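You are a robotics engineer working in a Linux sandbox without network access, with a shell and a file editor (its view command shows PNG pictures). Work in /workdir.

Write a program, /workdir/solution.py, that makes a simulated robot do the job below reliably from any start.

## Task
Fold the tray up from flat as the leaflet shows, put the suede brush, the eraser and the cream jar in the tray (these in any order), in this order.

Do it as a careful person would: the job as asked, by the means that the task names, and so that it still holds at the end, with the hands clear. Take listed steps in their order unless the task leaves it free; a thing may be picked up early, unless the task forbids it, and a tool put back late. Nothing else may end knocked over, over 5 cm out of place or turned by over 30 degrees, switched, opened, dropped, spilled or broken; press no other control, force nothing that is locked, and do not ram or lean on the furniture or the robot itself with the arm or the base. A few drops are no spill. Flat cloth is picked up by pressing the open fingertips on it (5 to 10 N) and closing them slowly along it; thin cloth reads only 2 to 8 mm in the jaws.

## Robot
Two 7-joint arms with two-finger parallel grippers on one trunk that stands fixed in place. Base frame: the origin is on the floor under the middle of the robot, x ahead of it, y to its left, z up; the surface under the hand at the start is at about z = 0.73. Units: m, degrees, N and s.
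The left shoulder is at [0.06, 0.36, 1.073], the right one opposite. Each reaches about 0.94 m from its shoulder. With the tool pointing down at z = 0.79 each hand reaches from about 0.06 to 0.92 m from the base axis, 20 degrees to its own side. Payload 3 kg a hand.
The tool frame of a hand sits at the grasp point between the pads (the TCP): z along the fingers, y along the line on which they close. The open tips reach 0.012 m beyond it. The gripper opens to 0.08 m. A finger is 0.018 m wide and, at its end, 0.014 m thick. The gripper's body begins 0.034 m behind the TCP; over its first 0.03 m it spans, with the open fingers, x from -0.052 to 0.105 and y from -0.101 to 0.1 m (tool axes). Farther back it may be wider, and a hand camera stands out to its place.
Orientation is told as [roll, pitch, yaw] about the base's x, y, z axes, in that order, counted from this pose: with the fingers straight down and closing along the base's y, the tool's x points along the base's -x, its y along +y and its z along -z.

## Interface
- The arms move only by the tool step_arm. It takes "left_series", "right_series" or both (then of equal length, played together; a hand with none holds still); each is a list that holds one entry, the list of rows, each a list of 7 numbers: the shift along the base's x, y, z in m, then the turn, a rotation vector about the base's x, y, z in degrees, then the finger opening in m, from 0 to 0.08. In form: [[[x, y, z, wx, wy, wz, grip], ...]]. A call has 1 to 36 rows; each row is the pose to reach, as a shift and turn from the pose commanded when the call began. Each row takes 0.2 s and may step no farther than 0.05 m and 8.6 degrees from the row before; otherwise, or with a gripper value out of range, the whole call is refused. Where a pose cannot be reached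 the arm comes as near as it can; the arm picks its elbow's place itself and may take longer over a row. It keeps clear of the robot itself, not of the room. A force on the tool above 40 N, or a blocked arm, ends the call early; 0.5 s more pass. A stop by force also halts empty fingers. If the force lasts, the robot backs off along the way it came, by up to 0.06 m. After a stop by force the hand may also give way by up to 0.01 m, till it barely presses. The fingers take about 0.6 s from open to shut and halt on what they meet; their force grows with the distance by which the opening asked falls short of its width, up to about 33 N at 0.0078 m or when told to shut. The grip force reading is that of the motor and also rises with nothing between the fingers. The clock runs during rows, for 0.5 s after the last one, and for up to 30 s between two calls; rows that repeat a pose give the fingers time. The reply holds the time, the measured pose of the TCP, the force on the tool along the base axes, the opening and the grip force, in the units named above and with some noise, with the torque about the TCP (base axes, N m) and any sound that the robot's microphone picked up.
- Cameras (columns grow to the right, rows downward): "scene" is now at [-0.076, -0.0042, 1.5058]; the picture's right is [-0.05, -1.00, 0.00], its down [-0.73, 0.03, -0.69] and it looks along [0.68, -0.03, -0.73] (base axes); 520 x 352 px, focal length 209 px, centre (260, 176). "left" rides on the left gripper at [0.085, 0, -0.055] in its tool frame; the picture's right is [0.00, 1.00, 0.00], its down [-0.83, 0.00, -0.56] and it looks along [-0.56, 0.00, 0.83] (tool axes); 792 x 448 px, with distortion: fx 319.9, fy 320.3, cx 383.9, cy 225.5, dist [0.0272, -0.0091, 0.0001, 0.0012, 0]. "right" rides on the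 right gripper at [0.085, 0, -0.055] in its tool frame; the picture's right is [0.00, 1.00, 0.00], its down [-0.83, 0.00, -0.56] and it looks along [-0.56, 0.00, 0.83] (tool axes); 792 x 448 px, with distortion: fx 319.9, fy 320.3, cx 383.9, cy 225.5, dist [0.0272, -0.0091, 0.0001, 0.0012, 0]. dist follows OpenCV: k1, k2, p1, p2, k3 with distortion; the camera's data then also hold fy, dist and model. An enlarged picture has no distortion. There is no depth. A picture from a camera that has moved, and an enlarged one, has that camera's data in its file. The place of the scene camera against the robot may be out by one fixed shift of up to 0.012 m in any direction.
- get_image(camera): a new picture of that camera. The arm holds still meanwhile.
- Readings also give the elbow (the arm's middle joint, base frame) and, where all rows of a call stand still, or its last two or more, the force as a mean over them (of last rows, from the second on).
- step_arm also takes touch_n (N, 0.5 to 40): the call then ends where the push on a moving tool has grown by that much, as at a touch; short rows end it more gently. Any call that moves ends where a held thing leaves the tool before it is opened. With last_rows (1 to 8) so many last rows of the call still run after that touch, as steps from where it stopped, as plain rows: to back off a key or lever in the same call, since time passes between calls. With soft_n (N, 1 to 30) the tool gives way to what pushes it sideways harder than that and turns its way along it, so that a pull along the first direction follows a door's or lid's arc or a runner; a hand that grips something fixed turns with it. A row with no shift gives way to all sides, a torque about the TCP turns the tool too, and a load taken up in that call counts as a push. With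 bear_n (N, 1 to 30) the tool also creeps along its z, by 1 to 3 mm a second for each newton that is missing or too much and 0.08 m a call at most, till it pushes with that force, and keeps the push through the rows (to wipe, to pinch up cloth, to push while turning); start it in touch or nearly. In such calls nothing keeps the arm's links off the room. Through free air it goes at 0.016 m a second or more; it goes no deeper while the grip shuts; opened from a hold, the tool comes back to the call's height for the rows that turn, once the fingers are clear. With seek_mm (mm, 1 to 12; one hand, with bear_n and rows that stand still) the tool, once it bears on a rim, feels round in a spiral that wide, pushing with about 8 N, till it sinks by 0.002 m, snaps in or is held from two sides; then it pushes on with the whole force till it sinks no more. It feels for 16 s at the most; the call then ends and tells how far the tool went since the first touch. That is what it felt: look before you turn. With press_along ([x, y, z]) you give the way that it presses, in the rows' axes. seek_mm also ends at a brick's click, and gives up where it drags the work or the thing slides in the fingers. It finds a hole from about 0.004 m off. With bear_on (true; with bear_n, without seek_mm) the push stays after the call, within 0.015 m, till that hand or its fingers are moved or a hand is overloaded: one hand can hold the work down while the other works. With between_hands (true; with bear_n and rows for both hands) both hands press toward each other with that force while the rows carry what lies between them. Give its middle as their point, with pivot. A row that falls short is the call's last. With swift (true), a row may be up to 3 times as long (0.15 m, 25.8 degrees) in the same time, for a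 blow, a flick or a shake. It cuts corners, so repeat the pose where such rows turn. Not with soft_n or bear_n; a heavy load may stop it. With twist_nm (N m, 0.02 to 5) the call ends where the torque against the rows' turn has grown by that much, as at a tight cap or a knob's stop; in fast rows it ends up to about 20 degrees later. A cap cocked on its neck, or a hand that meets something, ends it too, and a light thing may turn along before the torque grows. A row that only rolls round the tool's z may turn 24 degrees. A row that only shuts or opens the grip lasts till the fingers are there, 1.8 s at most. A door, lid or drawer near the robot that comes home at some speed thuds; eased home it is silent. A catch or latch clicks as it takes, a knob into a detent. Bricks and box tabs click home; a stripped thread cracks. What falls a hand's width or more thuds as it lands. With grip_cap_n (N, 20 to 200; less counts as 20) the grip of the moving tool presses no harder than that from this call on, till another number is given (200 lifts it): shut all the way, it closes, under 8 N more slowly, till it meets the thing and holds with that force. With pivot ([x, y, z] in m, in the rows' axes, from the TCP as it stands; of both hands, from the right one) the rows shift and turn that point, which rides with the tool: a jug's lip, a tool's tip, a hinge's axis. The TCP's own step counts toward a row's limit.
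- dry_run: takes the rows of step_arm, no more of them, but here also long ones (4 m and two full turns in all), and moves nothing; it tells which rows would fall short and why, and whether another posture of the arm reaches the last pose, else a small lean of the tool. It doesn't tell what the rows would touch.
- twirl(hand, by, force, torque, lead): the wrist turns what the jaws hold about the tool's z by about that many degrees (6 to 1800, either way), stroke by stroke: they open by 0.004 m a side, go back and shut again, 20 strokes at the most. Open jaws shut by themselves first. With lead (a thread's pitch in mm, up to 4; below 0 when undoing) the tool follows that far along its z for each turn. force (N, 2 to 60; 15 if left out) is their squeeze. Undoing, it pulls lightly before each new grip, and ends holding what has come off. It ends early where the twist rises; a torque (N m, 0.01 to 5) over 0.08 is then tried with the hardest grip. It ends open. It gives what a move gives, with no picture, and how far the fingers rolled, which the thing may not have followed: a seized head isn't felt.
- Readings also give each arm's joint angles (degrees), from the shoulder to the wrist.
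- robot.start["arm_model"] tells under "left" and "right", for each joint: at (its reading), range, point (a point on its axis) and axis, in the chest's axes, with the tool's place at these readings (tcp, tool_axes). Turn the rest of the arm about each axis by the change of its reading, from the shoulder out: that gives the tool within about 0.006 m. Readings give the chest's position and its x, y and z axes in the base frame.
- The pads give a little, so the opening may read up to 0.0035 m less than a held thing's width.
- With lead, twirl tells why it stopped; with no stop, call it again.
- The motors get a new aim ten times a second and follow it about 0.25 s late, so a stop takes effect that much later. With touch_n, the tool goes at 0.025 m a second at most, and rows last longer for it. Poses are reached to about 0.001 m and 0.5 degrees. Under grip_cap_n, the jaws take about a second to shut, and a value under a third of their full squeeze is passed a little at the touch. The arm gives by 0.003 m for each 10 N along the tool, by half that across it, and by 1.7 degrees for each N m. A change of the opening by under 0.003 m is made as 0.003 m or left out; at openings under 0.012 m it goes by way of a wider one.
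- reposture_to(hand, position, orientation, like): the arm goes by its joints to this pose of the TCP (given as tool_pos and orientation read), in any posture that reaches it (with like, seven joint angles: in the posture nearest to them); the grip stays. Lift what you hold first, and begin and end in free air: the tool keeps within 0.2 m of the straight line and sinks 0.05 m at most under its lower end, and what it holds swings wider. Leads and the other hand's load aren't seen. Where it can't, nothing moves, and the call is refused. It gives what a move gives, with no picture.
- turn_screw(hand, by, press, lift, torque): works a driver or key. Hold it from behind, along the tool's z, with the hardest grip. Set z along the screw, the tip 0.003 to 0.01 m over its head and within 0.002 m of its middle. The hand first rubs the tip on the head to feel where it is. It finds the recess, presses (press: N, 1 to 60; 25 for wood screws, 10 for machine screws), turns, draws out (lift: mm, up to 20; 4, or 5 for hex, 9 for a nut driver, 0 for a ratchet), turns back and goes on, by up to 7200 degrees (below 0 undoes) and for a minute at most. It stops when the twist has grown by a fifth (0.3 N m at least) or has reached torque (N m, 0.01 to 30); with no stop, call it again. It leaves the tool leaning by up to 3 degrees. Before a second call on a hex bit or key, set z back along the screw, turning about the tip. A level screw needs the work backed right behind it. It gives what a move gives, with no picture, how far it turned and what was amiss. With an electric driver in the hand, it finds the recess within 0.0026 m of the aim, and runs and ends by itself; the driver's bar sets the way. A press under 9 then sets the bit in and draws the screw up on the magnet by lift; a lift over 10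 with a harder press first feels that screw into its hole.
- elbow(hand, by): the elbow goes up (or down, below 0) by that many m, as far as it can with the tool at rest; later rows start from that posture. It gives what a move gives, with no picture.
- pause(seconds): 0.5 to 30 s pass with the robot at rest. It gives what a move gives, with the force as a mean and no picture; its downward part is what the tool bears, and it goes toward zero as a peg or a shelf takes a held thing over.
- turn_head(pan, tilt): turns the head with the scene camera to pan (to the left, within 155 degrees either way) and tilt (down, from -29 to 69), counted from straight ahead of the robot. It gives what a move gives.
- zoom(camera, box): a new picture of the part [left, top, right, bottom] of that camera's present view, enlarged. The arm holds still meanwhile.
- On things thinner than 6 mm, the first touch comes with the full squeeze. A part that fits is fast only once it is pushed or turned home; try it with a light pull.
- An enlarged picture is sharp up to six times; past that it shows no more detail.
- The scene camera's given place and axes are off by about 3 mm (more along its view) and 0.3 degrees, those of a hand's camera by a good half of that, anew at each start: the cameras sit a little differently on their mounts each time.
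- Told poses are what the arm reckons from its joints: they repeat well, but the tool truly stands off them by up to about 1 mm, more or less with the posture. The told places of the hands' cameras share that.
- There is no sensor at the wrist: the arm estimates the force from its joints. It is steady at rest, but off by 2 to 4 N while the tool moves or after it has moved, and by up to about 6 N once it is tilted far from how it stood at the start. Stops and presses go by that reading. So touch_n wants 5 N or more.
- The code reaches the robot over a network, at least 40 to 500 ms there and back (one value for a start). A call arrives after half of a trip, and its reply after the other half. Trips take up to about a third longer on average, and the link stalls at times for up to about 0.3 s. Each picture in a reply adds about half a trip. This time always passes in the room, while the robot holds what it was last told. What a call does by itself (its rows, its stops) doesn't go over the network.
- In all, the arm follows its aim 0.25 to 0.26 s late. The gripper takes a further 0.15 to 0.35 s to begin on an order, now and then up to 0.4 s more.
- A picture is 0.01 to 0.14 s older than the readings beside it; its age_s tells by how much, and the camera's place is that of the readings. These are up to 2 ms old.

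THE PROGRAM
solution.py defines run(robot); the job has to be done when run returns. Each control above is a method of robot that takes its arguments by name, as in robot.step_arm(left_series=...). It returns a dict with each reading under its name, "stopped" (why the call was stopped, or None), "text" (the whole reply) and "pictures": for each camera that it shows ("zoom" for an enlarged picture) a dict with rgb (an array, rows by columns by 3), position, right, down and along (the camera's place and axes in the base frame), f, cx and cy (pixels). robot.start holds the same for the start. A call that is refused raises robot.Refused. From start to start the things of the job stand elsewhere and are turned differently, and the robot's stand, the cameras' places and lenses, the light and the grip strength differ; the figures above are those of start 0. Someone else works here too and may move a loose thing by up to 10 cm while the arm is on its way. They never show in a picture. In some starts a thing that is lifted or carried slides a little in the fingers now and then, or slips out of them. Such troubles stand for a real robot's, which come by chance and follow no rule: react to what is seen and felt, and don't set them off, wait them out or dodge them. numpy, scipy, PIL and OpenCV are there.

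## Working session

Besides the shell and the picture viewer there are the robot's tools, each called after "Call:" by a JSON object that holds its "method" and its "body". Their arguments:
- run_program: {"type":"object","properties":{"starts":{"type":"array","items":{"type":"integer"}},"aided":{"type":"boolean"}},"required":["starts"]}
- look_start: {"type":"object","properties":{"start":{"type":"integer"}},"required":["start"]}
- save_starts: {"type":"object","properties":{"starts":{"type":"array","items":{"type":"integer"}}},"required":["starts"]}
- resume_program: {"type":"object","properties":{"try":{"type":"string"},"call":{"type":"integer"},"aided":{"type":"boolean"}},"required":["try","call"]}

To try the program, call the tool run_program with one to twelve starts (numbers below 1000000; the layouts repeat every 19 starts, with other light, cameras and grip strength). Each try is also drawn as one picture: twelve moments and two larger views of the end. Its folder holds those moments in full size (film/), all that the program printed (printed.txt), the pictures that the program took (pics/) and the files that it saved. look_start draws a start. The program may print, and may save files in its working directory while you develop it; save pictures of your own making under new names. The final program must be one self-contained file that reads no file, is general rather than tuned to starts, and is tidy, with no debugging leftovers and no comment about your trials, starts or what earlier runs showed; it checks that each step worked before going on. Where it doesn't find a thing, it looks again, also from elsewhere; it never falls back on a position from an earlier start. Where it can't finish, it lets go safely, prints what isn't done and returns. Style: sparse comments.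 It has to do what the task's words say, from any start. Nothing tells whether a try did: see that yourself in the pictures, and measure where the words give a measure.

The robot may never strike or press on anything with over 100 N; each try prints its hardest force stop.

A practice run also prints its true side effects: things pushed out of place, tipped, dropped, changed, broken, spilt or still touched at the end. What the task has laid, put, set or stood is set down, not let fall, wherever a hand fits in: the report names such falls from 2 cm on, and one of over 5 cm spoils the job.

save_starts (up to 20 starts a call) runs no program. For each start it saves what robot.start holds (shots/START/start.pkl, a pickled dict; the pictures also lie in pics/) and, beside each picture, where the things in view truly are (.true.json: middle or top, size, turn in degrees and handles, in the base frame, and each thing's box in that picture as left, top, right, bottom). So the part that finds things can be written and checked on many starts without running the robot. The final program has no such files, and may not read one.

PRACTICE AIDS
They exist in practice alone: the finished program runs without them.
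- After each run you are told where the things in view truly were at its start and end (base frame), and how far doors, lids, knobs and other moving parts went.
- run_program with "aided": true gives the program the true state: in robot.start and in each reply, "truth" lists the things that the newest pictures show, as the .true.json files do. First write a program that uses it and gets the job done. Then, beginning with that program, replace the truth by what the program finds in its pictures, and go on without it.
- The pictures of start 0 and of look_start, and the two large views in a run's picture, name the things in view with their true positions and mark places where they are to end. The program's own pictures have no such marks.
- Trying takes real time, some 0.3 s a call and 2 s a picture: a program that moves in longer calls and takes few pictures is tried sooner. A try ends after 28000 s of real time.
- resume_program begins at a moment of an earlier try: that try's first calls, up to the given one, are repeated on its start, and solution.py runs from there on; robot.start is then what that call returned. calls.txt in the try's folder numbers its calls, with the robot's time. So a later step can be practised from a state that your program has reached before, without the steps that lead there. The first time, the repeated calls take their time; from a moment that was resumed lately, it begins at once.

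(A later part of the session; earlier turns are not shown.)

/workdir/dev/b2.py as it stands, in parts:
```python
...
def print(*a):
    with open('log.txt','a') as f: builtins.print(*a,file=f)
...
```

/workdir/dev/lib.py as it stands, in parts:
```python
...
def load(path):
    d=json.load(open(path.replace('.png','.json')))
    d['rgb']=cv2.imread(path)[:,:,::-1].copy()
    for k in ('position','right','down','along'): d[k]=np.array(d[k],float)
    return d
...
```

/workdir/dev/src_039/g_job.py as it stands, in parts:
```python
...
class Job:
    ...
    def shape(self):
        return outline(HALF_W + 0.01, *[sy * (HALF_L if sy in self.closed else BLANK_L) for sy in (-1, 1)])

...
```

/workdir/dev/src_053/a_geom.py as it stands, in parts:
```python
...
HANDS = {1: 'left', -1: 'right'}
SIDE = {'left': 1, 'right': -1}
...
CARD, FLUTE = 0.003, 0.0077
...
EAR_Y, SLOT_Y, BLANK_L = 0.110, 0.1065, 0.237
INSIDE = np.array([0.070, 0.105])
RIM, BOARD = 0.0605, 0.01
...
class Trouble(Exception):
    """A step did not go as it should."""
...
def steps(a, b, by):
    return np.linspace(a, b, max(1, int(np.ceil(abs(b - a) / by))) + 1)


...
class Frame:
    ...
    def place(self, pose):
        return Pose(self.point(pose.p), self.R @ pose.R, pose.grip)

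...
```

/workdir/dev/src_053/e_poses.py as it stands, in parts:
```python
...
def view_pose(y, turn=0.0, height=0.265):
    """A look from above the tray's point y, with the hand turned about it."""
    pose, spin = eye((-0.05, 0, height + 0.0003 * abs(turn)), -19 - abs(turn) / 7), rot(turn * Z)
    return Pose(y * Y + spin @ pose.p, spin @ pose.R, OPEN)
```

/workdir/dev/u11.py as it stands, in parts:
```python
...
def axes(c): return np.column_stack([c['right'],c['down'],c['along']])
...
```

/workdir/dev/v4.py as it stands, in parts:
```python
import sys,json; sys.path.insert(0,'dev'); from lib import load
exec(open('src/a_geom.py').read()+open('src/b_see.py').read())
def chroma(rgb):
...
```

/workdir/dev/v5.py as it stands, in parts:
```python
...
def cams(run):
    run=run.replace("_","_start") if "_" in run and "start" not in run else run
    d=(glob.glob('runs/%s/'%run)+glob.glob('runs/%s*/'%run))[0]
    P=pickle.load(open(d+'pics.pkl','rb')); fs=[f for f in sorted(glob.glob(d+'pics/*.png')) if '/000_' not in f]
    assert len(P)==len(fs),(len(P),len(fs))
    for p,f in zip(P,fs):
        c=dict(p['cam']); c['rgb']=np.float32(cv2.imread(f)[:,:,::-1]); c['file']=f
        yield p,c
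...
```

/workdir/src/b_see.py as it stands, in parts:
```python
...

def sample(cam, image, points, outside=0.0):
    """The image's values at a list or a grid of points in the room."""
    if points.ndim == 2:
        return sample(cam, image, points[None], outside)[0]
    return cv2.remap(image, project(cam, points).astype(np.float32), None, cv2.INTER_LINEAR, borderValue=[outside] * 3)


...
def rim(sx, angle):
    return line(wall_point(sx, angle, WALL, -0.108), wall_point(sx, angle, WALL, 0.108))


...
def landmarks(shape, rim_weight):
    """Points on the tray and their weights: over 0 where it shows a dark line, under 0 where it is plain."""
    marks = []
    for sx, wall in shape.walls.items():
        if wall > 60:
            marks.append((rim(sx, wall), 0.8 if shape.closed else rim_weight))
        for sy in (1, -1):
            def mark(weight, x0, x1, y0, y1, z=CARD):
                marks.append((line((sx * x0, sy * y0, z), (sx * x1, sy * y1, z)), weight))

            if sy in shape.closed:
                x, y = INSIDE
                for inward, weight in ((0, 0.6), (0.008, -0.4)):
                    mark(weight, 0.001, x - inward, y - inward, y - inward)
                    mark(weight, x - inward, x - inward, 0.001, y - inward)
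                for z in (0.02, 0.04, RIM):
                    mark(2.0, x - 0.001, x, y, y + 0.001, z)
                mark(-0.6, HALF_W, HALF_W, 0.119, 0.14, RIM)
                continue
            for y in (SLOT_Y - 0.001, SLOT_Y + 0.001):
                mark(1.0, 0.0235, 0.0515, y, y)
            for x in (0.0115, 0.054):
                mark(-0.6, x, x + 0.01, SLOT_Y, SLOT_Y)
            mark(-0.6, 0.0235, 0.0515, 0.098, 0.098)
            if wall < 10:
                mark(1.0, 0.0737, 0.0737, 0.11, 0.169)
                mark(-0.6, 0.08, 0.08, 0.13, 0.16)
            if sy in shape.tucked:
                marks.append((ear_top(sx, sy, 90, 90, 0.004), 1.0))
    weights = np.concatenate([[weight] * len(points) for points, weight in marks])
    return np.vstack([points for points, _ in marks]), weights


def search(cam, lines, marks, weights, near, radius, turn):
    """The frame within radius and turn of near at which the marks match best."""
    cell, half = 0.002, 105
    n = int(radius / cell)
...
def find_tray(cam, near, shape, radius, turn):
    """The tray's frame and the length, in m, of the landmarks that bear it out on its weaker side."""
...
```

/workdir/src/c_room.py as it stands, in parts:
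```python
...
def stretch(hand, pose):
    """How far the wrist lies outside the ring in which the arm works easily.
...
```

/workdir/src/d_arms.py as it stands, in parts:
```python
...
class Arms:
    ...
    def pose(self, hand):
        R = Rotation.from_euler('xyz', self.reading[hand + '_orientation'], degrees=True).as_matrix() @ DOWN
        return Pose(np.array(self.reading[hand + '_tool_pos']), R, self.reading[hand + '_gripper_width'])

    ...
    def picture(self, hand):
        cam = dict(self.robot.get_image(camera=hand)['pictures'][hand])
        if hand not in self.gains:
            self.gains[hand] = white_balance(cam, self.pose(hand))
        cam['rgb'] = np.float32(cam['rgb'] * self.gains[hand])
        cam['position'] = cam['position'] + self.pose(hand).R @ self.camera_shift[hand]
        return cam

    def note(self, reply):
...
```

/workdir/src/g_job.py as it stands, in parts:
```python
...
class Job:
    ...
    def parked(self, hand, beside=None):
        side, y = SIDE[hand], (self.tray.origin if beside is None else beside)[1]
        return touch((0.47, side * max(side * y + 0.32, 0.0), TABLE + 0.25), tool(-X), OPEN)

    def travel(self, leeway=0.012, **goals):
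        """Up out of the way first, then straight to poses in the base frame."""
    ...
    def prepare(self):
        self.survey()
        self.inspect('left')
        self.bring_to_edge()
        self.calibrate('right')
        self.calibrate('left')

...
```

```bash
cd /workdir; sed -n 1,290p src/g_job.py
```

```text
def across(start, goal):
    """A straight way on which the wrist turns through the middle of its range."""
    turns = heading(start.R), heading(goal.R)
    middle = Pose((start.p + goal.p) / 2, rot(np.mean(turns) * Z) @ DOWN, goal.grip)
    return [middle, goal] if np.ptp(turns) > 150 else [goal]


class Job:
    """The steps of the job. Each one looks first, so it can be begun again after trouble."""

    def __init__(self, robot):
        self.arms = Arms(robot)
        self.tray = Frame(0.6, 0.0)
        self.room = self.holder = self.wood = self.load = None
        self.seen, self.lifted, self.checked = {}, set(), False
        self.flat_flaps, self.curled = {}, set()
        self.walls, self.tucked, self.closed = self.shape = Shape({1: 0.0, -1: 0.0}, set(), set())

    def go(self, hand, *poses, **options):
        self.arms.move({hand: [self.tray.place(pose) for pose in poses]}, **options)

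    def parked(self, hand, beside=None):
        side, y = SIDE[hand], (self.tray.origin if beside is None else beside)[1]
        return touch((0.47, side * max(side * y + 0.32, 0.0), TABLE + 0.25), tool(-X), OPEN)

    def travel(self, leeway=0.012, **goals):
        """Up out of the way first, then straight to poses in the base frame."""
        ways = {}
        for hand, goal in goals.items():
            aim = self.arms.aim[hand]
            high = level(aim, max(aim.p[2], TABLE + 0.14))
            ways[hand] = [high, *across(high, level(goal, max(goal.p[2], TABLE + 0.12))), goal]
        (self.arms.pass_by if len(ways) == 2 else self.arms.move)(ways, leeway=leeway)

    def let_go(self):
        """Both hands free and clear of the work, the one that holds the tray last."""
        if self.load:
            self.arms.sync('right')
            now = self.arms.aim['right']
            if self.arms.pose('right').grip > 0.01:
                self.arms.move({'right': across(now, level(self.load, now.p[2]))}, step=0.03)
                self.arms.lower('right', self.load)
            self.release()
        hands = sorted(SHOULDER, key=lambda name: name == self.holder)
        self.holder = None
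        with suppress(Trouble):
            self.withdraw(hands[0])
        for hand in reversed(hands):
            self.withdraw(hand)

    def withdraw(self, hand):
        self.arms.sync(hand)
        if self.arms.aim[hand].p[2] < TABLE + 0.13:
            if self.arms.aim[hand].grip < 0.035:
                self.arms.grip(hand, 0.035)
            self.arms.rise(hand, 0.15)

    def rest(self):
        self.let_go()
        self.travel(0.3, **{hand: self.parked(hand) for hand in SHOULDER})
        for hand in SHOULDER:
            self.arms.reposture(hand, self.parked(hand))

    def survey(self):
        for x in (0.56, 0.48, 0.62):
            pictures = []
            for pitch in (-5, -34):
                self.travel(**{hand: eye((x, side * 0.22, TABLE + 0.42), pitch) for hand, side in SIDE.items()})
                pictures += [self.arms.picture(hand) for hand in SHOULDER]
            try:
                self.room = Room(pictures)
            except Trouble:
                continue
            finds = [find_tray(cam, Frame(0.6, cam['position'][1]), self.shape, 0.3, 90) for cam in pictures]
            self.tray, evidence = max(finds, key=lambda find: find[1])
            if evidence > 0.05:
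                self.wood = table_colour(pictures[1])
                return
        raise Trouble('the table or the tray is not in view')

    def view(self, hand, other, aside, height):
        """A pose for a look at the tray, with the hand turned as far as its reach and the other hand ask for."""
        side = SIDE[hand]
        poses = [self.tray.place(view_pose(side * aside, side * turn, height)) for turn in steps(0, 75, 15)]
        return min(poses, key=lambda pose: stretch(hand, pose) + 2 * max(0.0, 0.095 - apart(pose, other)))

    def look(self, hand, **others):
        """Finds the tray anew from above and returns the picture."""
        usual = (0.09 if len(self.closed) < 2 or self.holder else 0.03, 0.265, 0.12, 21)
        other = {**self.arms.aim, **others}[HANDS[-SIDE[hand]]]
        last = None
        for view in (usual, (0.09, 0.34, 0.2, 45), usual, (0.16, 0.3, 0.2, 45), usual):
            aside, height, radius, turn = view
            self.travel(0.1, **{hand: self.view(hand, other, aside, height)}, **others)
            cam = self.arms.picture(hand)
            frame, evidence = find_tray(cam, self.tray, self.shape, radius, turn)
            near = frame.off(self.tray) < 0.04
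            plain = evidence > (0.02 if near else 0.04) * (1 + len(self.closed) / 2)
            if plain or (last and frame.off(last) < 0.02):
                self.tray = frame
            if plain and near and view is usual:
                return cam
            last = frame
        raise Trouble('the tray is not in view')

    def glance(self, hand, **changes):
        """Follows a small shift of the tray, from where the hand is."""
        frame, evidence = find_tray(self.arms.picture(hand), self.tray, self.shape._replace(**changes), 0.016, 9)
        if evidence > 0.025:
            self.tray = frame
        return evidence > 0.025

    def inspect(self, hand):
        """Looks with the other hand parked, and reads off the long walls' angles."""
        self.rest()
        cam = self.look(hand)
        # From above, a wall that is less than half way up can't be told from a flat one.
        for sx in self.walls:
            self.walls[sx] = best_angle(cam, self.tray, partial(rim, sx), steps(55, 120, 0.5), 0.06) or 0.0

    def bring_to_edge(self):
        """Drags the blank till its near wall overhangs the table."""
        blank = np.vstack([outline(HALF_W, -BLANK_L, BLANK_L), outline(HALF_W + WALL, -0.177, 0.177)])
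        poses = {hand: [hook_pose(sx, 0), hook_pose(sx, 150), floor_pose(-sx, 0.004)] for sx, hand in HANDS.items()}
        poses['left'].append(drag_pose(0.003))
        goal = self.room.spot(self.tray, [0.07], [0], blank, poses)
        for _ in range(7):
            x, y, _ = goal.local(self.tray.origin)
            if abs(x) < 0.011 and abs(y) < 0.02 and abs(goal.yaw - self.tray.yaw) < 4:
                return
            self.travel(left=self.tray.place(drag_pose(0.05)))
            if self.glance('left'):
                self.go('left', drag_pose(0.008))
                self.go('left', drag_pose(0.002), step=0.002)
                self.arms.press('left', 10)
                held = self.tray.relative(self.arms.aim['left'])
                way = self.room.way(self.tray, self.tray.toward(goal, 1.08), blank)
                self.arms.move({'left': [frame.place(held) for frame in way]},
                               step=0.004, turn=1.5, bear_n=10, press_along=[0, 0, -1])
                self.arms.rise('left', 0.05)
                self.tray = goal
            self.inspect('left')
        raise Trouble("the blank does not come to the table's edge")

    def calibrate(self, hand):
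        """A camera sits a little off its told place; two looks with the hand turned between them tell how far."""
        other, finds, turns = HANDS[-SIDE[hand]], [], []
        least = 0 if stretch(hand, self.tray.place(view_pose(0))) < 0.03 else 30
        for turn in (least + 68, least):
            self.travel(0.1, **{hand: self.tray.place(view_pose(0, turn * SIDE[hand])), other: self.parked(other)})
            finds.append(find_tray(self.arms.picture(hand), self.tray, self.shape, 0.03, 6))
            turns.append(self.arms.pose(hand).R)
        (first, one), (second, two) = finds
        error = np.linalg.solve((turns[0] - turns[1])[:2, :2], (first.origin - second.origin)[:2])
        if min(one, two) < 0.02 or np.linalg.norm(error) > 0.01:
            raise Trouble('the tray has moved')
        self.arms.camera_shift[hand][:2] -= error

    def prepare(self):
        self.survey()
        self.inspect('left')
        self.bring_to_edge()
        self.calibrate('right')
        self.calibrate('left')

    def hook_far_wall(self):
        """The right hand tips the blank over the table's edge, so that the left gets a finger under the far side."""
        ready = hook_pose(1, 0)
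        points = self.tray.point([(0.13, 0.068, 0), (-0.12, -0.102, 0), (-0.12, -0.008, 0)])
        far, *near = self.room.edge.local(points)[:, 0]
        down = CARD + 0.036 * min(near) / far
        self.travel(left=self.tray.place(shift(ready, (0.02, 0, 0.06))), right=self.tray.place(seesaw_pose(0.03)))
        self.go('right', seesaw_pose(0.008))
        self.go('right', seesaw_pose(down), step=0.003)
        self.go('left', shift(ready, (0.02, 0, 0.024)), shift(ready, (-0.002, 0, 0.024)), step=0.01)
        self.go('right', seesaw_pose(0.014), step=0.004)
        self.go('right', seesaw_pose(0.04), floor_pose(1, 0.04))

    def bend_wall(self, sx, extra):
        """Bends a long wall far past upright, and by extra farther down, while the other hand holds the floor."""
        hook, holder = HANDS[sx], HANDS[-sx]
        start = max(0, self.walls[sx] - 15)
        if start == 0 and sx > 0:
            self.hook_far_wall()
            start, ready = 30, []
        else:
            ready = [shift(hook_pose(sx, start), (sx * out, 0, 0 if start else -0.006)) for out in (0.025, 0)]
            self.travel(**{hook: self.tray.place(shift(ready[0], 0.03 * Z)),
                           holder: self.tray.place(floor_pose(sx, 0.018))})
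        self.go(holder, floor_pose(sx, 0.003), step=0.003)
        self.arms.press(holder, 20, bear_on=True)
        self.holder = holder
        self.go(hook, *ready, step=0.01)
        for a, b in ((start, 90), (92, 130)):
            self.go(hook, *[hook_pose(sx, angle) for angle in steps(a, b, 2)], step=0.008)
            self.glance(hook, walls={**self.walls, sx: 45})
        self.go(hook, *[hook_pose(sx, angle) for angle in steps(132, 150, 2)], step=0.008)
        for angle in steps(153, 174, 3):
            tip = self.arms.pose(hook)
            if (tip.p + TIP * tip.R[:, 2])[2] - TABLE < 0.0235 - extra or self.arms.push(hook) > 25:
                break
            self.go(hook, *[hook_pose(sx, angle)] * 2)
        # A crease keeps about six tenths of the bend that it was held at.
        self.arms.wait(7)
        self.go(hook, *[hook_pose(sx, angle) for angle in (135, 120, 105, 90, 80)], step=0.01)
        self.let_go()

    def long_wall(self, sx):
        self.inspect(HANDS[sx])
        for extra in (0, 0.002, 0.004, 0.004):
            if self.walls[sx] >= 85:
                return
            depth = self.room.edge.local(self.tray.point((0, -0.068, 0)))[0]
            if not self.walls[sx] and (sx > 0 or not 0.04 < depth < 0.095):
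                self.bring_to_edge()
            self.bend_wall(sx, extra if self.walls[sx] else 0)
            self.walls[sx] = 45
            self.inspect(HANDS[sx])
        if self.walls[sx] < 78:
            raise Trouble('a long wall does not stay up')

    def extent(self):
        return outline(HALF_W + 0.01, *[sy * (HALF_L if sy in self.closed else BLANK_L) for sy in (-1, 1)])

    def take(self, sy):
        """The hand at the other end from sy takes the near wall."""
        worker, holder = HANDS[sy], HANDS[-sy]
        if self.holder != holder:
            self.rest()
            if stretch(worker, self.tray.place(view_pose(sy * 0.09, sy * 30))) < 0.03:
                self.look(worker, **{holder: self.tray.place(pinch_pose(sy, 0.13, 0.05))})
            else:
                self.look(holder)
                self.travel(**{holder: self.tray.place(pinch_pose(sy, 0.13, 0.05))})
            self.go(holder, pinch_pose(sy, 0.09, 0.05), pinch_pose(sy, grip=0.05), step=0.02)
            self.holder = holder
            self.arms.grip(holder, 0.0)

    def bring(self, sy, poses):
        """Carries the tray to where each hand has room for its poses."""
        worker, holder = HANDS[sy], HANDS[-sy]
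        goal = self.room.spot(self.tray, steps(0.105, 0.225, 0.02), steps(-20, 20, 10), self.extent(), poses)
        if goal.off(self.tray) > 0.015:
            aside = view_pose(sy * 0.12, sy * 45)
            self.travel(0.1, **{worker: self.tray.place(aside)})
            self.arms.sync(holder)
            held = level(self.tray.relative(self.arms.aim[holder]), pinch_pose(sy).p[2])
            frames = [self.tray.toward(goal, t) for t in steps(0, 1, 0.01 / goal.off(self.tray))]
            self.arms.move({holder: [frame.place(shift(held, 0.004 * Z)) for frame in frames] + [goal.place(held)],
                            worker: [frame.place(aside) for frame in frames]})
            self.tray = goal

    def hold(self, sy, poses):
        """Has the tray held down where the hand on side sy has room for poses; returns a picture of it."""
        worker, holder = HANDS[sy], HANDS[-sy]
        self.take(sy)
        # A pinch too near the shoulder makes the elbow swing inward, into the other arm's way.
        pinches = {HANDS[-end]: [pinch_pose(end), shift(pinch_pose(end), -0.04 * X)] for end in (1, -1)}
        self.bring(sy, {worker: pinches[worker] + poses + [view_pose(sy * 0.09, sy * 30)], holder: pinches[holder]})
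        self.arms.press(holder, 8, bear_on=True)
        cam = self.look(worker)
        slip = abs(self.tray.local(self.arms.pose(holder).p) - pinch_pose(sy).p)
        if slip[0] > 0.008 or slip[1] > 0.015:
            raise Trouble('the tray has slipped')
        return cam

    def ears(self, sy):
        hand = HANDS[sy]
        cam = self.hold(sy, [ear_pose(sx, sy, angle, 0.012) for sx in (1, -1) for angle in (-35, 40, 90)])
        for tries_left in (3, 2, 1, 0):
            angles = {sx: best_angle(cam, self.tray, partial(ear_top, sx, sy, wall), steps(-60, 130, 1), 0.03)
                      for sx, wall in self.walls.items()}
            todo = [sx for sx, angle in angles.items() if angle is None or angle < 70]
            if not todo:
                self.walls.update({1: 90.0, -1: 90.0})
                self.tucked.add(sy)
                return
            if not tries_left:
                raise Trouble('an ear does not stay in')
            for sx in todo:
                start = -40 if angles[sx] is None else min(angles[sx], -20)
                self.travel(**{hand: self.tray.place(ear_pose(sx, sy, start, 0.014))})
                sweep = [angle for angle in (-20, 0, 20, 40, 60, 75, 90) if angle > start]
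                for part in (sweep, (105, 120, 130), (140, 152, 152)):
                    self.go(hand, *[ear_pose(sx, sy, angle) for angle in part], step=0.01)
                self.arms.wait(8)
                self.go(hand, *[ear_pose(sx, sy, angle) for angle in (140, 130, 120, 105, 90, 75)], step=0.015)
            cam = self.look(hand)

    def hook_flap(self, sy):
```

```bash
cd /workdir; sed -n 291,514p src/g_job.py; cat src/h_run.py
```

```text
        """The holding hand tilts the tray, so that the other gets a finger under the end flap."""
        hand, ready = HANDS[sy], curl_pose(sy, 0)
        self.travel(**{hand: self.tray.place(shift(ready, (0, sy * 0.02, 0.024)))})
        held = self.tray.relative(self.arms.aim[self.holder])
        pivot, turn = -sy * HALF_L * Y, rot(7 * sy * X)
        self.go(self.holder, Pose(pivot + turn @ (held.p - pivot) + 0.003 * Z, turn @ held.R, 0.0), step=0.004, turn=1)
        self.go(hand, shift(ready, (0, -sy * 0.002, 0.024)), step=0.008)
        self.go(self.holder, shift(held, 0.002 * Z), step=0.004, turn=1)
        self.arms.press(self.holder, 8, bear_on=True)

    def curl_flap(self, sy, before):
        hand = HANDS[sy]
        flat = self.flat_flaps.setdefault(sy, flap_shade(before, self.tray, sy))
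        self.hook_flap(sy)
        self.go(hand, *[curl_pose(sy, angle) for angle in steps(20, 190, 5)], step=0.008)
        self.arms.wait(4)
        self.go(hand, *[curl_pose(sy, angle) for angle in steps(180, 90, 15)], step=0.02)
        after = self.look(hand)
        if np.mean(abs(flap_shade(after, self.tray, sy) - flat)) < 0.15:
            raise Trouble('an end flap has not come up')
        self.curled.add(sy)
        self.arms.clicks = 0

    def lock_tabs(self, sy):
        """Squeezes the inner wall to the outer one and strokes it down till the tabs click, then seats it."""
        hand = HANDS[sy]
        for _ in range(3):
            for grip in (0.029, 0.025, 0.021, 0.017, 0.013, 0.01, 0.007):
                self.go(hand, *[squeeze_pose(sy, grip)] * 2)
            for down in (0.003, 0.006, 0.009, 0.012, 0.014):
                self.go(hand, *[shift(squeeze_pose(sy, 0.007), -down * Z)] * 2)
                if self.arms.clicks >= 2 or self.arms.push(hand) > 25:
                    break
            if self.arms.clicks:
                break
            self.arms.grip(hand, 0.025)
        self.arms.grip(hand, 0.03)
        if self.arms.clicks:
            for z in (0.018, 0.014, 0.011, 0.008, 0.005):
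                self.go(hand, *[palm_pose(sy, z)] * 2, step=0.002)
                if self.arms.push(hand) > 24:
                    break
        self.arms.rise(hand, 0.14)

    def end_wall(self, sy):
        hand = HANDS[sy]
        poses = [shift(curl_pose(sy, 0), (0, sy * 0.02, 0.024)), curl_pose(sy, 170), squeeze_pose(sy, 0.029)]
        cam = self.hold(sy, poses)
        if sy not in self.curled:
            self.curl_flap(sy, cam)
        self.travel(**{hand: self.tray.place(shift(roll_pose(sy, 90), sy * 0.015 * Y))})
        self.go(hand, *[roll_pose(sy, angle) for angle in steps(90, 238, 2.5)], step=0.008)
        self.lock_tabs(sy)
        if self.arms.clicks < 2:
            raise Trouble('the tabs did not click home')
        self.closed.add(sy)

    def fetch_tray(self):
        """Brings the tray to where the right hand can fill it."""
        poses = [touch((x, 0.04, 0.09), DOWN, OPEN) for x in (-0.04, 0.05)]
        if self.holder or max(stretch('right', self.tray.place(pose)) for pose in poses) > 0.06:
            self.take(1)
            self.bring(1, {'right': poses + [pinch_pose(1)]})
            self.let_go()
            self.checked = False

    def note_items(self, cam):
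        """Looks for all the things in a picture of the right hand's camera; returns the names of those found."""
        colour, leaflet = colours(cam) - self.wood, self.room.crowding(self.room.leaflet, 0.01)

        def allowed(p):
            on_table = self.room.edge.local(p)[0] > 0 and self.room.span[0] < p[1] < self.room.span[1]
            return on_table and leaflet(p[None]) < 0.03

        finds = {name: find_item(cam, colour, name, allowed, name in self.lifted - set(self.seen)) for name in ITEMS}
        finds = {name: find for name, find in finds.items() if find}
        self.seen.update(finds)
        return set(finds)

    def in_tray(self, name):
        if name not in self.seen:
            return False
        return np.all(abs(self.tray.local(footprint(name, self.seen[name].frame))[:, :2]) < INSIDE + 0.004)

    def look_down(self, p, height):
        """Takes a picture from as nearly straight above p as the right arm can."""
        leaflet = self.room.crowding(self.room.leaflet)
        inward = np.append(SHOULDER['right'] - p[:2], 0) / np.linalg.norm(SHOULDER['right'] - p[:2])
        views = [(back, Frame(*(p + back * inward)[:2], turn).place(eye(height * Z, -28)))
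                 for back in (0, 0.03, 0.06, 0.1) for turn in steps(-120, 120, 30)]
        _, pose = min(views, key=lambda v: 0.03 * v[0] + awkward('right', v[1]) + leaflet(hand_points(v[1])))
        self.travel(0.3, right=pose, left=self.parked('left', np.maximum(p, self.tray.origin)))
        return self.note_items(self.arms.picture('right'))

    def seek(self, name):
        """Finds a thing and looks at it from straight above."""
        places = [(0.66, -0.22), (0.62, 0.0), (0.6, -0.42), (0.8, -0.25), (0.5, -0.15), (0.6, 0.25)]
        for _ in range(12):
            if name in self.seen:
                was = self.seen.pop(name).frame.origin
                if name in self.look_down(was, 0.25) and np.linalg.norm(self.seen[name].frame.origin - was) < 0.03:
                    return self.seen[name]
            elif places:
                self.look_down(np.array([*places.pop(0), TABLE]), 0.38)
        raise Trouble('the %s is not in view' % name)

    def choose_grasp(self, name):
        """The best grasp on a thing, in its own frame and as if it stood on the table."""
        item, (frame, base) = ITEMS[name], self.seen[name]
        others = {other: sighting for other, sighting in self.seen.items() if other != name}
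        leaflet = self.room.crowding(self.room.leaflet)
        turns = steps(0, 345, 15) if name == 'cream jar' else (0, 180)
        reach = (item.length - item.width) / 2

        def cost(grasp):
            pose = frame.place(shift(grasp, base * Z))
            points = hand_points(pose)
            room = min(gap_to_items(points, others), gap(points, self.tray, INSIDE + 0.01, RIM))
            plain = 0.05 * np.linalg.norm((grasp.p + TIP * grasp.R[:, 2])[:2]) + 0.02 * np.linalg.norm(grasp.R[:2, 2])
            return max(0.0, 0.006 - room) + leaflet(points) + awkward('right', pose) + plain

        grasps = [touch((x, 0, item.hold), rot(turn * Z) @ tool(-X, pitch), item.width + spare)
                  for x in np.unique(np.linspace(-reach, reach, 7)) for turn in turns for pitch in (0, -8, 8, -16, 16)
                  for spare in (0.026, 0.014)]
        return min(grasps, key=cost)

    def choose_slot(self, name, grasp):
        """The hand's pose, in the tray's frame, that sets a thing down clear of the walls and of the others."""
        item = ITEMS[name]
        others = {other: sighting for other, sighting in self.seen.items() if other != name and self.in_tray(other)}
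        along = (grasp.p + TIP * grasp.R[:, 2])[0] * np.sign(-grasp.R[0, 0])
        upright = touch((along, 0, RIM - 0.044), DOWN, item.width + 0.008)
        x0, y0, turn0 = item.slot

        def cost(slot):
            frame = Frame(*self.tray.point((*slot[:2], 0))[:2], self.tray.yaw + slot[2])
            pose, foot = frame.place(upright), footprint(name, frame)
            points = hand_points(pose)
            low = self.tray.local(points[points[:, 2] < TABLE + RIM])
            room = min(gap_to_items(np.vstack([points, foot]), others), (INSIDE - abs(low[:, :2])).min(),
                       (INSIDE - abs(self.tray.local(foot)[:, :2])).min() - 0.008)
            usual = 0.02 * np.hypot(slot[0] - x0, slot[1] - y0) + 0.001 * abs(sind(slot[2] - turn0))
            return max(0.0, 0.004 - room) + usual + awkward('right', pose)

        slots = product(x0 + steps(-0.07, 0.07, 0.005), y0 + steps(-0.12, 0.12, 0.005), (0, 90, -90))
        best = min((slot for slot in slots if abs(slot[0]) < 0.04 and abs(slot[1]) < 0.07), key=cost)
        return shift(Frame(*best).place(upright), -TABLE * Z)

    def release(self):
        self.load = None
        self.arms.sync('right')
        self.arms.grip('right', min(OPEN, self.arms.pose('right').grip + 0.011))
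        self.arms.rise('right', 0.12)

    def pick(self, name):
        item = ITEMS[name]
        for _ in range(3):
            frame, base = self.seek(name)
            grasp = self.choose_grasp(name)
            pose = frame.place(shift(grasp, base * Z))
            self.travel(right=shift(pose, 0.07 * Z))
            seen = dict(self.seen)
            del self.seen[name]
            if name in self.note_items(self.arms.picture('right')) and \
                    np.linalg.norm(self.seen[name].frame.origin - frame.origin) < 0.015:
                self.seen = seen
                break
        else:
            raise Trouble('the %s does not stay where it was seen' % name)
        self.arms.move({'right': [shift(pose, 0.045 * Z)]})
        if self.arms.lower('right', pose) > item.height - item.hold - 0.005:
            raise Trouble('the fingers have met something on the way to the %s' % name)
        self.arms.grip('right', 0.0, grip_cap_n=25)
        self.load = pose._replace(grip=0.0)
        if not 0.6 * item.width < self.arms.pose('right').grip < item.width + 0.008:
            raise Trouble('the %s is not between the fingers' % name)
        return grasp

    def carry(self, slot):
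        """Sets the load into its slot; where the tray seems to have moved, the left hand looks for it first."""
        start, sure = self.arms.aim['right'], False
        over = level(slot, start.p[2] - TABLE)
        middle = over._replace(p=np.array([-0.008, 0, over.p[2]]))
        for _ in range(3):
            self.arms.move({'right': across(start, self.tray.place(middle))}, step=0.03, holding=True)
            if sure or find_tray(self.arms.picture('right'), self.tray, self.shape, 0.1, 15)[0].off(self.tray) < 0.011:
                self.go('right', over, holding=True)
                if self.arms.lower('right', self.tray.place(slot), holding=True) < 0.02:
                    return
                self.go('right', over, holding=True)
            self.arms.move({'right': across(self.arms.aim['right'], start)}, step=0.03, holding=True)
            was = self.tray
            self.look('left')
            self.travel(left=self.parked('left'))
            sure = self.tray.off(was) < 0.011
        raise Trouble('the way into the tray is not free')

    def put(self, name):
        if not self.checked:
            self.check()
        if self.in_tray(name):
            return
        self.fetch_tray()
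        self.checked = False
        item, grasp = ITEMS[name], self.pick(name)
        slot = self.choose_slot(name, grasp)._replace(grip=0.0)
        del self.seen[name]
        self.lifted.add(name)
        dip = item.length / 2 * np.linalg.norm(grasp.R[:2, 2])
        lifted = level(self.arms.aim['right'], TABLE + RIM + 0.02 + item.hold + TIP + dip)
        self.arms.move({'right': [lifted]}, step=0.02, holding=True)
        self.carry(slot)
        self.release()
        self.check()
        if not self.in_tray(name):
            raise Trouble('the %s is not in the tray' % name)

    def check(self):
        """Looks at the tray and at what lies in it."""
        self.let_go()
        self.seen = {name: sighting for name, sighting in self.seen.items() if not self.in_tray(name)}
        cam = self.look('right', left=self.parked('left'))
        self.note_items(cam)
        self.checked = True
def attempt(job, step, *args, tries=6):
    """Does a step, with fresh starts after trouble; returns the last trouble if it does not work."""
    for _ in range(tries):
        try:
            step(*args)
            return None
        except (Trouble, job.arms.robot.Refused) as trouble:
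            reason = str(trouble)
        for _ in range(3):
            with suppress(Trouble, job.arms.robot.Refused):
                job.rest()
                break
    return reason


def run(robot):
    job = Job(robot)
    plan = [('laying the blank ready', job.prepare),
            ('the far long wall', job.long_wall, 1), ('the near long wall', job.long_wall, -1),
            ('the left ears', job.ears, 1), ('the right ears', job.ears, -1),
            ('the right end wall', job.end_wall, -1), ('the left end wall', job.end_wall, 1),
            ('setting the tray ready', job.fetch_tray)]
    for n, (_, step, *args) in enumerate(plan):
        reason = attempt(job, step, *args)
        if reason:
            print('Not done: %s, and filling the tray (%s).' % (', '.join(name for name, *_ in plan[n:]), reason))
            return
    reasons = {}
    for name in list(ITEMS) * 3:
        reasons[name] = attempt(job, job.put, name, tries=2)
    for name in ITEMS:
        if not job.in_tray(name):
            print('Not done: the %s is not in the tray (%s).' % (name, reasons[name]))
```

```bash
cd /workdir; cp -r src dev/src_059; python3 - <<'E'
import re
def sub(f,a,b):
    s=open(f).read(); assert s.count(a)==1,(f,a); open(f,'w').write(s.replace(a,b))
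sub('src/b_see.py','''def sample(cam, image''','''def axes(cam):
    return np.column_stack([cam['right'], cam['down'], cam['along']])


def nudged(cam, by):
    """The picture as if it were taken from a place that is shifted along the camera's own axes."""
    return {**cam, 'position': cam['position'] + axes(cam) @ by}


def sample(cam, image''')
sub('src/d_arms.py','''        cam['position'] = cam['position'] + self.pose(hand).R @ self.camera_shift[hand]
        return cam
''','''        return nudged(cam, self.camera_shift[hand])
''')
s=open('src/g_job.py').read()
a=s.index("        other, finds, turns = HANDS[-SIDE[hand]], [], []"); b=s.index("    def prepare(self)")
s=s[:a]+'''        other, cams = HANDS[-SIDE[hand]], []
        least = 0 if stretch(hand, self.tray.place(view_pose(0))) < 0.03 else 30
        for turn in (least + 68, least):
            self.travel(0.1, **{hand: self.tray.place(view_pose(0, turn * SIDE[hand])), other: self.parked(other)})
            cams.append(self.arms.picture(hand))
        finds = {depth: [find_tray(nudged(cam, depth * Z), self.tray, self.shape, 0.03, 6) for cam in cams]
                 for depth in steps(-0.014, 0.014, 0.002)}
        depth = max(finds, key=lambda tried: sum(evidence for _, evidence in finds[tried]))
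        (first, one), (second, two) = finds[depth]
        error = np.linalg.solve((axes(cams[0]) - axes(cams[1]))[:2, :2], (first.origin - second.origin)[:2])
        if min(one, two) < 0.02 or np.linalg.norm(error) > 0.01:
            raise Trouble('the tray has moved')
        self.arms.camera_shift[hand] += [*-error, depth]

'''+s[b:]
open('src/g_job.py','w').write(s)
sub('src/b_see.py','''            marks.append((rim(sx, wall), 0.8 if shape.closed else rim_weight))''','''            marks.append((rim(sx, wall), 0.8 if shape.tucked else rim_weight))''')
sub('src/b_see.py','''            if sy in shape.closed:
                x, y = INSIDE
                for inward, weight in ((0, 0.6), (0.008, -0.4)):
                    mark(weight, 0.001, x - inward, y - inward, y - inward)
                    mark(weight, x - inward, x - inward, 0.001, y - inward)
                for z in (0.02, 0.04, RIM):
                    mark(2.0, x - 0.001, x, y, y + 0.001, z)
                mark(-0.6''','''            if sy in shape.tucked:
                x, y = INSIDE[0], INSIDE[1] if sy in shape.closed else EAR_Y - CARD / 2
                for inward, weight in ((0, 0.6), (0.008, -0.4)):
                    mark(weight, 0.001, x - inward, y - inward, y - inward)
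                    mark(weight, x - inward, x - inward, 0.001, y - inward)
                for z in (0.02, 0.04, RIM):
                    mark(2.0, x - 0.001, x, y, y + 0.001, z)
            if sy in shape.closed:
                mark(-0.6''')
E
sed -n '/^def landmarks/,/^def search/p' src/b_see.py; grep -n "tucked" src/*.py dev/hook.py; python3 -c "
import pickle,numpy as np
rows=pickle.load(open('dev/err.pkl','rb'))
for stage in sorted({r[2] for r in rows}):
    for v in sorted({r[3] for r in rows}):
        A=np.array([r[4:] for r in rows if r[2]==stage and r[3]==v])
        print(stage,v,len(A),'mean',A[:,:3].mean(0).round(1),'sd',A[:,:3].std(0).round(2),'max',abs(A[:,:3]).max(0).round(1),'q',np.percentile(A[:,3],[0,5,50]).round(3))
"; cat dev/u10.py dev/v5.py
```

```text
def landmarks(shape, rim_weight):
    """Points on the tray and their weights: over 0 where it shows a dark line, under 0 where it is plain."""
    marks = []
    for sx, wall in shape.walls.items():
        if wall > 60:
            marks.append((rim(sx, wall), 0.8 if shape.tucked else rim_weight))
        for sy in (1, -1):
            def mark(weight, x0, x1, y0, y1, z=CARD):
                marks.append((line((sx * x0, sy * y0, z), (sx * x1, sy * y1, z)), weight))

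            if sy in shape.tucked:
                x, y = INSIDE[0], INSIDE[1] if sy in shape.closed else EAR_Y - CARD / 2
                for inward, weight in ((0, 0.6), (0.008, -0.4)):
                    mark(weight, 0.001, x - inward, y - inward, y - inward)
                    mark(weight, x - inward, x - inward, 0.001, y - inward)
                for z in (0.02, 0.04, RIM):
                    mark(2.0, x - 0.001, x, y, y + 0.001, z)
            if sy in shape.closed:
                mark(-0.6, HALF_W, HALF_W, 0.119, 0.14, RIM)
                continue
            for y in (SLOT_Y - 0.001, SLOT_Y + 0.001):
                mark(1.0, 0.0235, 0.0515, y, y)
            for x in (0.0115, 0.054):
                mark(-0.6, x, x + 0.01, SLOT_Y, SLOT_Y)
            mark(-0.6, 0.0235, 0.0515, 0.098, 0.098)
            if wall < 10:
                mark(1.0, 0.0737, 0.0737, 0.11, 0.169)
                mark(-0.6, 0.08, 0.08, 0.13, 0.16)
            if sy in shape.tucked:
                marks.append((ear_top(sx, sy, 90, 90, 0.004), 1.0))
    weights = np.concatenate([[weight] * len(points) for points, weight in marks])
    return np.vstack([points for points, _ in marks]), weights


def search(cam, lines, marks, weights, near, radius, turn):
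src/a_geom.py:48:# How far the tray is folded: the angle of each long wall, the ends with their ears tucked in, the closed ends.
src/a_geom.py:49:Shape = namedtuple('Shape', 'walls tucked closed')
src/b_see.py:85:            marks.append((rim(sx, wall), 0.8 if shape.tucked else rim_weight))
src/b_see.py:90:            if sy in shape.tucked:
src/b_see.py:108:            if sy in shape.tucked:
src/g_job.py:17:        self.walls, self.tucked, self.closed = self.shape = Shape({1: 0.0, -1: 0.0}, set(), set())
src/g_job.py:278:                self.tucked.add(sy)
dev/hook.py:53:    if _S['pics']: _S['pics'][-1].update(near=(*near.origin[:2], near.yaw), walls=dict(shape.walls), closed=set(shape.closed), tucked=set(shape.tucked), radius=radius, turn=turn)
(1, 0) (0.03, 1, 2, 0) 99 mean [ 0.7 -0.7 -0.1] sd [1.41 0.92 0.53] max [6.3 3.8 3. ] q [0.041 0.058 0.103]
(1, 0) (0.4, 0, 0, 0) 99 mean [ 0.7 -0.7  0. ] sd [1.06 0.92 0.31] max [4.3 3.6 1.5] q [0.045 0.063 0.101]
(1, 0) (0.4, 1, 0, 0) 99 mean [ 0.7 -0.7 -0. ] sd [0.83 0.89 0.36] max [2.7 3.5 1.8] q [0.058 0.081 0.127]
(1, 0) (0.4, 1, 2, 0) 99 mean [ 0.7 -0.7 -0. ] sd [0.85 0.88 0.3 ] max [2.7 3.4 0.8] q [0.061 0.088 0.13 ]
(1, 0) (0.8, 1, 2, 0) 99 mean [ 0.7 -0.8  0.1] sd [0.95 0.88 0.36] max [3.5 3.4 1.7] q [0.099 0.111 0.156]
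(1, 0) (0.8, 1, 2, 1) 99 mean [ 0.7 -1.   0.1] sd [0.99 0.95 0.33] max [3.6 3.4 0.9] q [0.096 0.122 0.167]
(2, 0) (0.03, 1, 2, 0) 76 mean [ 1.2 -0.8  0.1] sd [1.32 0.94 0.34] max [3.6 2.6 1.2] q [0.041 0.086 0.148]
(2, 0) (0.4, 0, 0, 0) 76 mean [ 0.6 -1.   0.1] sd [0.99 0.86 0.39] max [4.1 2.9 2. ] q [0.059 0.073 0.091]
(2, 0) (0.4, 1, 0, 0) 76 mean [ 1.  -1.   0.2] sd [1.01 0.9  0.39] max [3.3 3.1 1.8] q [0.065 0.09  0.159]
(2, 0) (0.4, 1, 2, 0) 76 mean [ 1.  -0.9  0.2] sd [0.9  0.86 0.29] max [2.7 2.7 0.7] q [0.075 0.099 0.175]
(2, 0) (0.8, 1, 2, 0) 76 mean [ 0.9 -0.9  0.2] sd [0.92 0.86 0.29] max [2.7 2.6 0.8] q [0.106 0.139 0.197]
(2, 0) (0.8, 1, 2, 1) 76 mean [ 0.8 -1.1  0.2] sd [0.89 0.86 0.3 ] max [2.6 3.  0.7] q [0.133 0.173 0.22 ]
(2, 1) (0.03, 1, 2, 0) 96 mean [ 0.9  0.5 -0. ] sd [0.71 0.74 0.35] max [2.3 2.7 0.7] q [0.153 0.178 0.237]
(2, 1) (0.4, 0, 0, 0) 96 mean [0.7 0.6 0.1] sd [0.71 0.76 0.37] max [2.1 2.7 0.9] q [0.102 0.129 0.179]
(2, 1) (0.4, 1, 0, 0) 96 mean [ 0.9  0.6 -0.1] sd [0.72 0.75 0.36] max [2.3 2.7 0.8] q [0.144 0.167 0.22 ]
(2, 1) (0.4, 1, 2, 0) 96 mean [ 0.9  0.5 -0. ] sd [0.71 0.74 0.35] max [2.3 2.7 0.7] q [0.153 0.178 0.237]
(2, 1) (0.8, 1, 2, 0) 96 mean [ 0.9  0.5 -0. ] sd [0.71 0.74 0.35] max [2.3 2.7 0.7] q [0.153 0.178 0.237]
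(2, 1) (0.8, 1, 2, 1) 96 mean [ 0.9  0.3 -0. ] sd [0.72 0.76 0.34] max [2.4 2.5 0.7] q [0.176 0.192 0.262]
from v5 import *
from u1 import sheet
from solution import *
def balanced(run):
    gains={}
    for p,c in cams(run):
        hand='left' if 'left' in c['file'] else 'right'
        if hand not in gains:
            R=np.column_stack([0.56*-c['along']-0.83*c['down'],c['right'],0.83*c['along']-0.56*c['down']])
            gains[hand]=white_balance(c,Pose(c['position']-R@CAMERA,R,0.08))
        c['rgb']=np.float32(c['rgb']*gains[hand]); c['hand']=hand
        yield p,c
if __name__=='__main__':
  ims=[]
  for run,n in (('057_2028',237),('057_2016',152),('057_1019',160)):
    for p,c in balanced(run):
        if p['n']!=n: continue
        t=true(p); shape=Shape(p['walls'],p['tucked'],p['closed'])
        f,e=find_tray(c,Frame(*p['near']),shape,p['radius'],p['turn']); print(t.local(f.origin),f.yaw-t.yaw,e,shape)
        marks,w=landmarks(shape,0.03)
        for base in (np.uint8(np.clip(c['rgb'][...,::-1]*1.5,0,255)),np.uint8(np.dstack([dark_lines(c)]*3)*255)):
            im=cv2.resize(base,None,fx=2,fy=2,interpolation=cv2.INTER_CUBIC)
            for fr,col in ((t,(0,255,0)),(f,(0,0,255))):
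                for q in project(c,fr.point(marks[w>0]))[::2]: cv2.circle(im,(int(q[0]*2),int(q[1]*2)),1,col,-1)
            cx=int(project(c,t.point([[0,0,0.03]]))[0,0]*2); x0=np.clip(cx-480,0,1584-960)
            ims.append(im[:720,x0:x0+960])
  sheet(ims,2,800)
import sys,glob,pickle,cv2,numpy as np
sys.path.insert(0,'.'); sys.path.insert(0,'dev')
from lib import load
import solution as S
def cams(run):
    run=run.replace("_","_start") if "_" in run and "start" not in run else run
    d=(glob.glob('runs/%s/'%run)+glob.glob('runs/%s*/'%run))[0]
    P=pickle.load(open(d+'pics.pkl','rb')); fs=[f for f in sorted(glob.glob(d+'pics/*.png')) if '/000_' not in f]
    assert len(P)==len(fs),(len(P),len(fs))
    for p,f in zip(P,fs):
        c=dict(p['cam']); c['rgb']=np.float32(cv2.imread(f)[:,:,::-1]); c['file']=f
        yield p,c
def true(p):
    t=[t for t in p['truth'] or [] if t['name']=='tray']
    return S.Frame(*t[0]['centre'][:2],S.wrap(t[0]['yaw']-90)) if t else None
if __name__=='__main__':
    ims=[]
    for run,sel in (('038',(166,171,182)),('039',(2,5,6))):
        for p,c in cams(run):
            if p['n'] in sel:
                t=true(p); g=S.grid(np.arange(0.11,-0.11,-0.0006),np.arange(0.16,-0.16,-0.0006),0.0605)
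                o=S.sample(c,c['rgb'],t.point(g)); ims.append(o[:,:,::-1]); print(p['n'],t.local(c['position']).round(3))
    cv2.imwrite('dev/t.png',np.vstack([np.hstack(ims[:3]),np.hstack(ims[3:])]))
```

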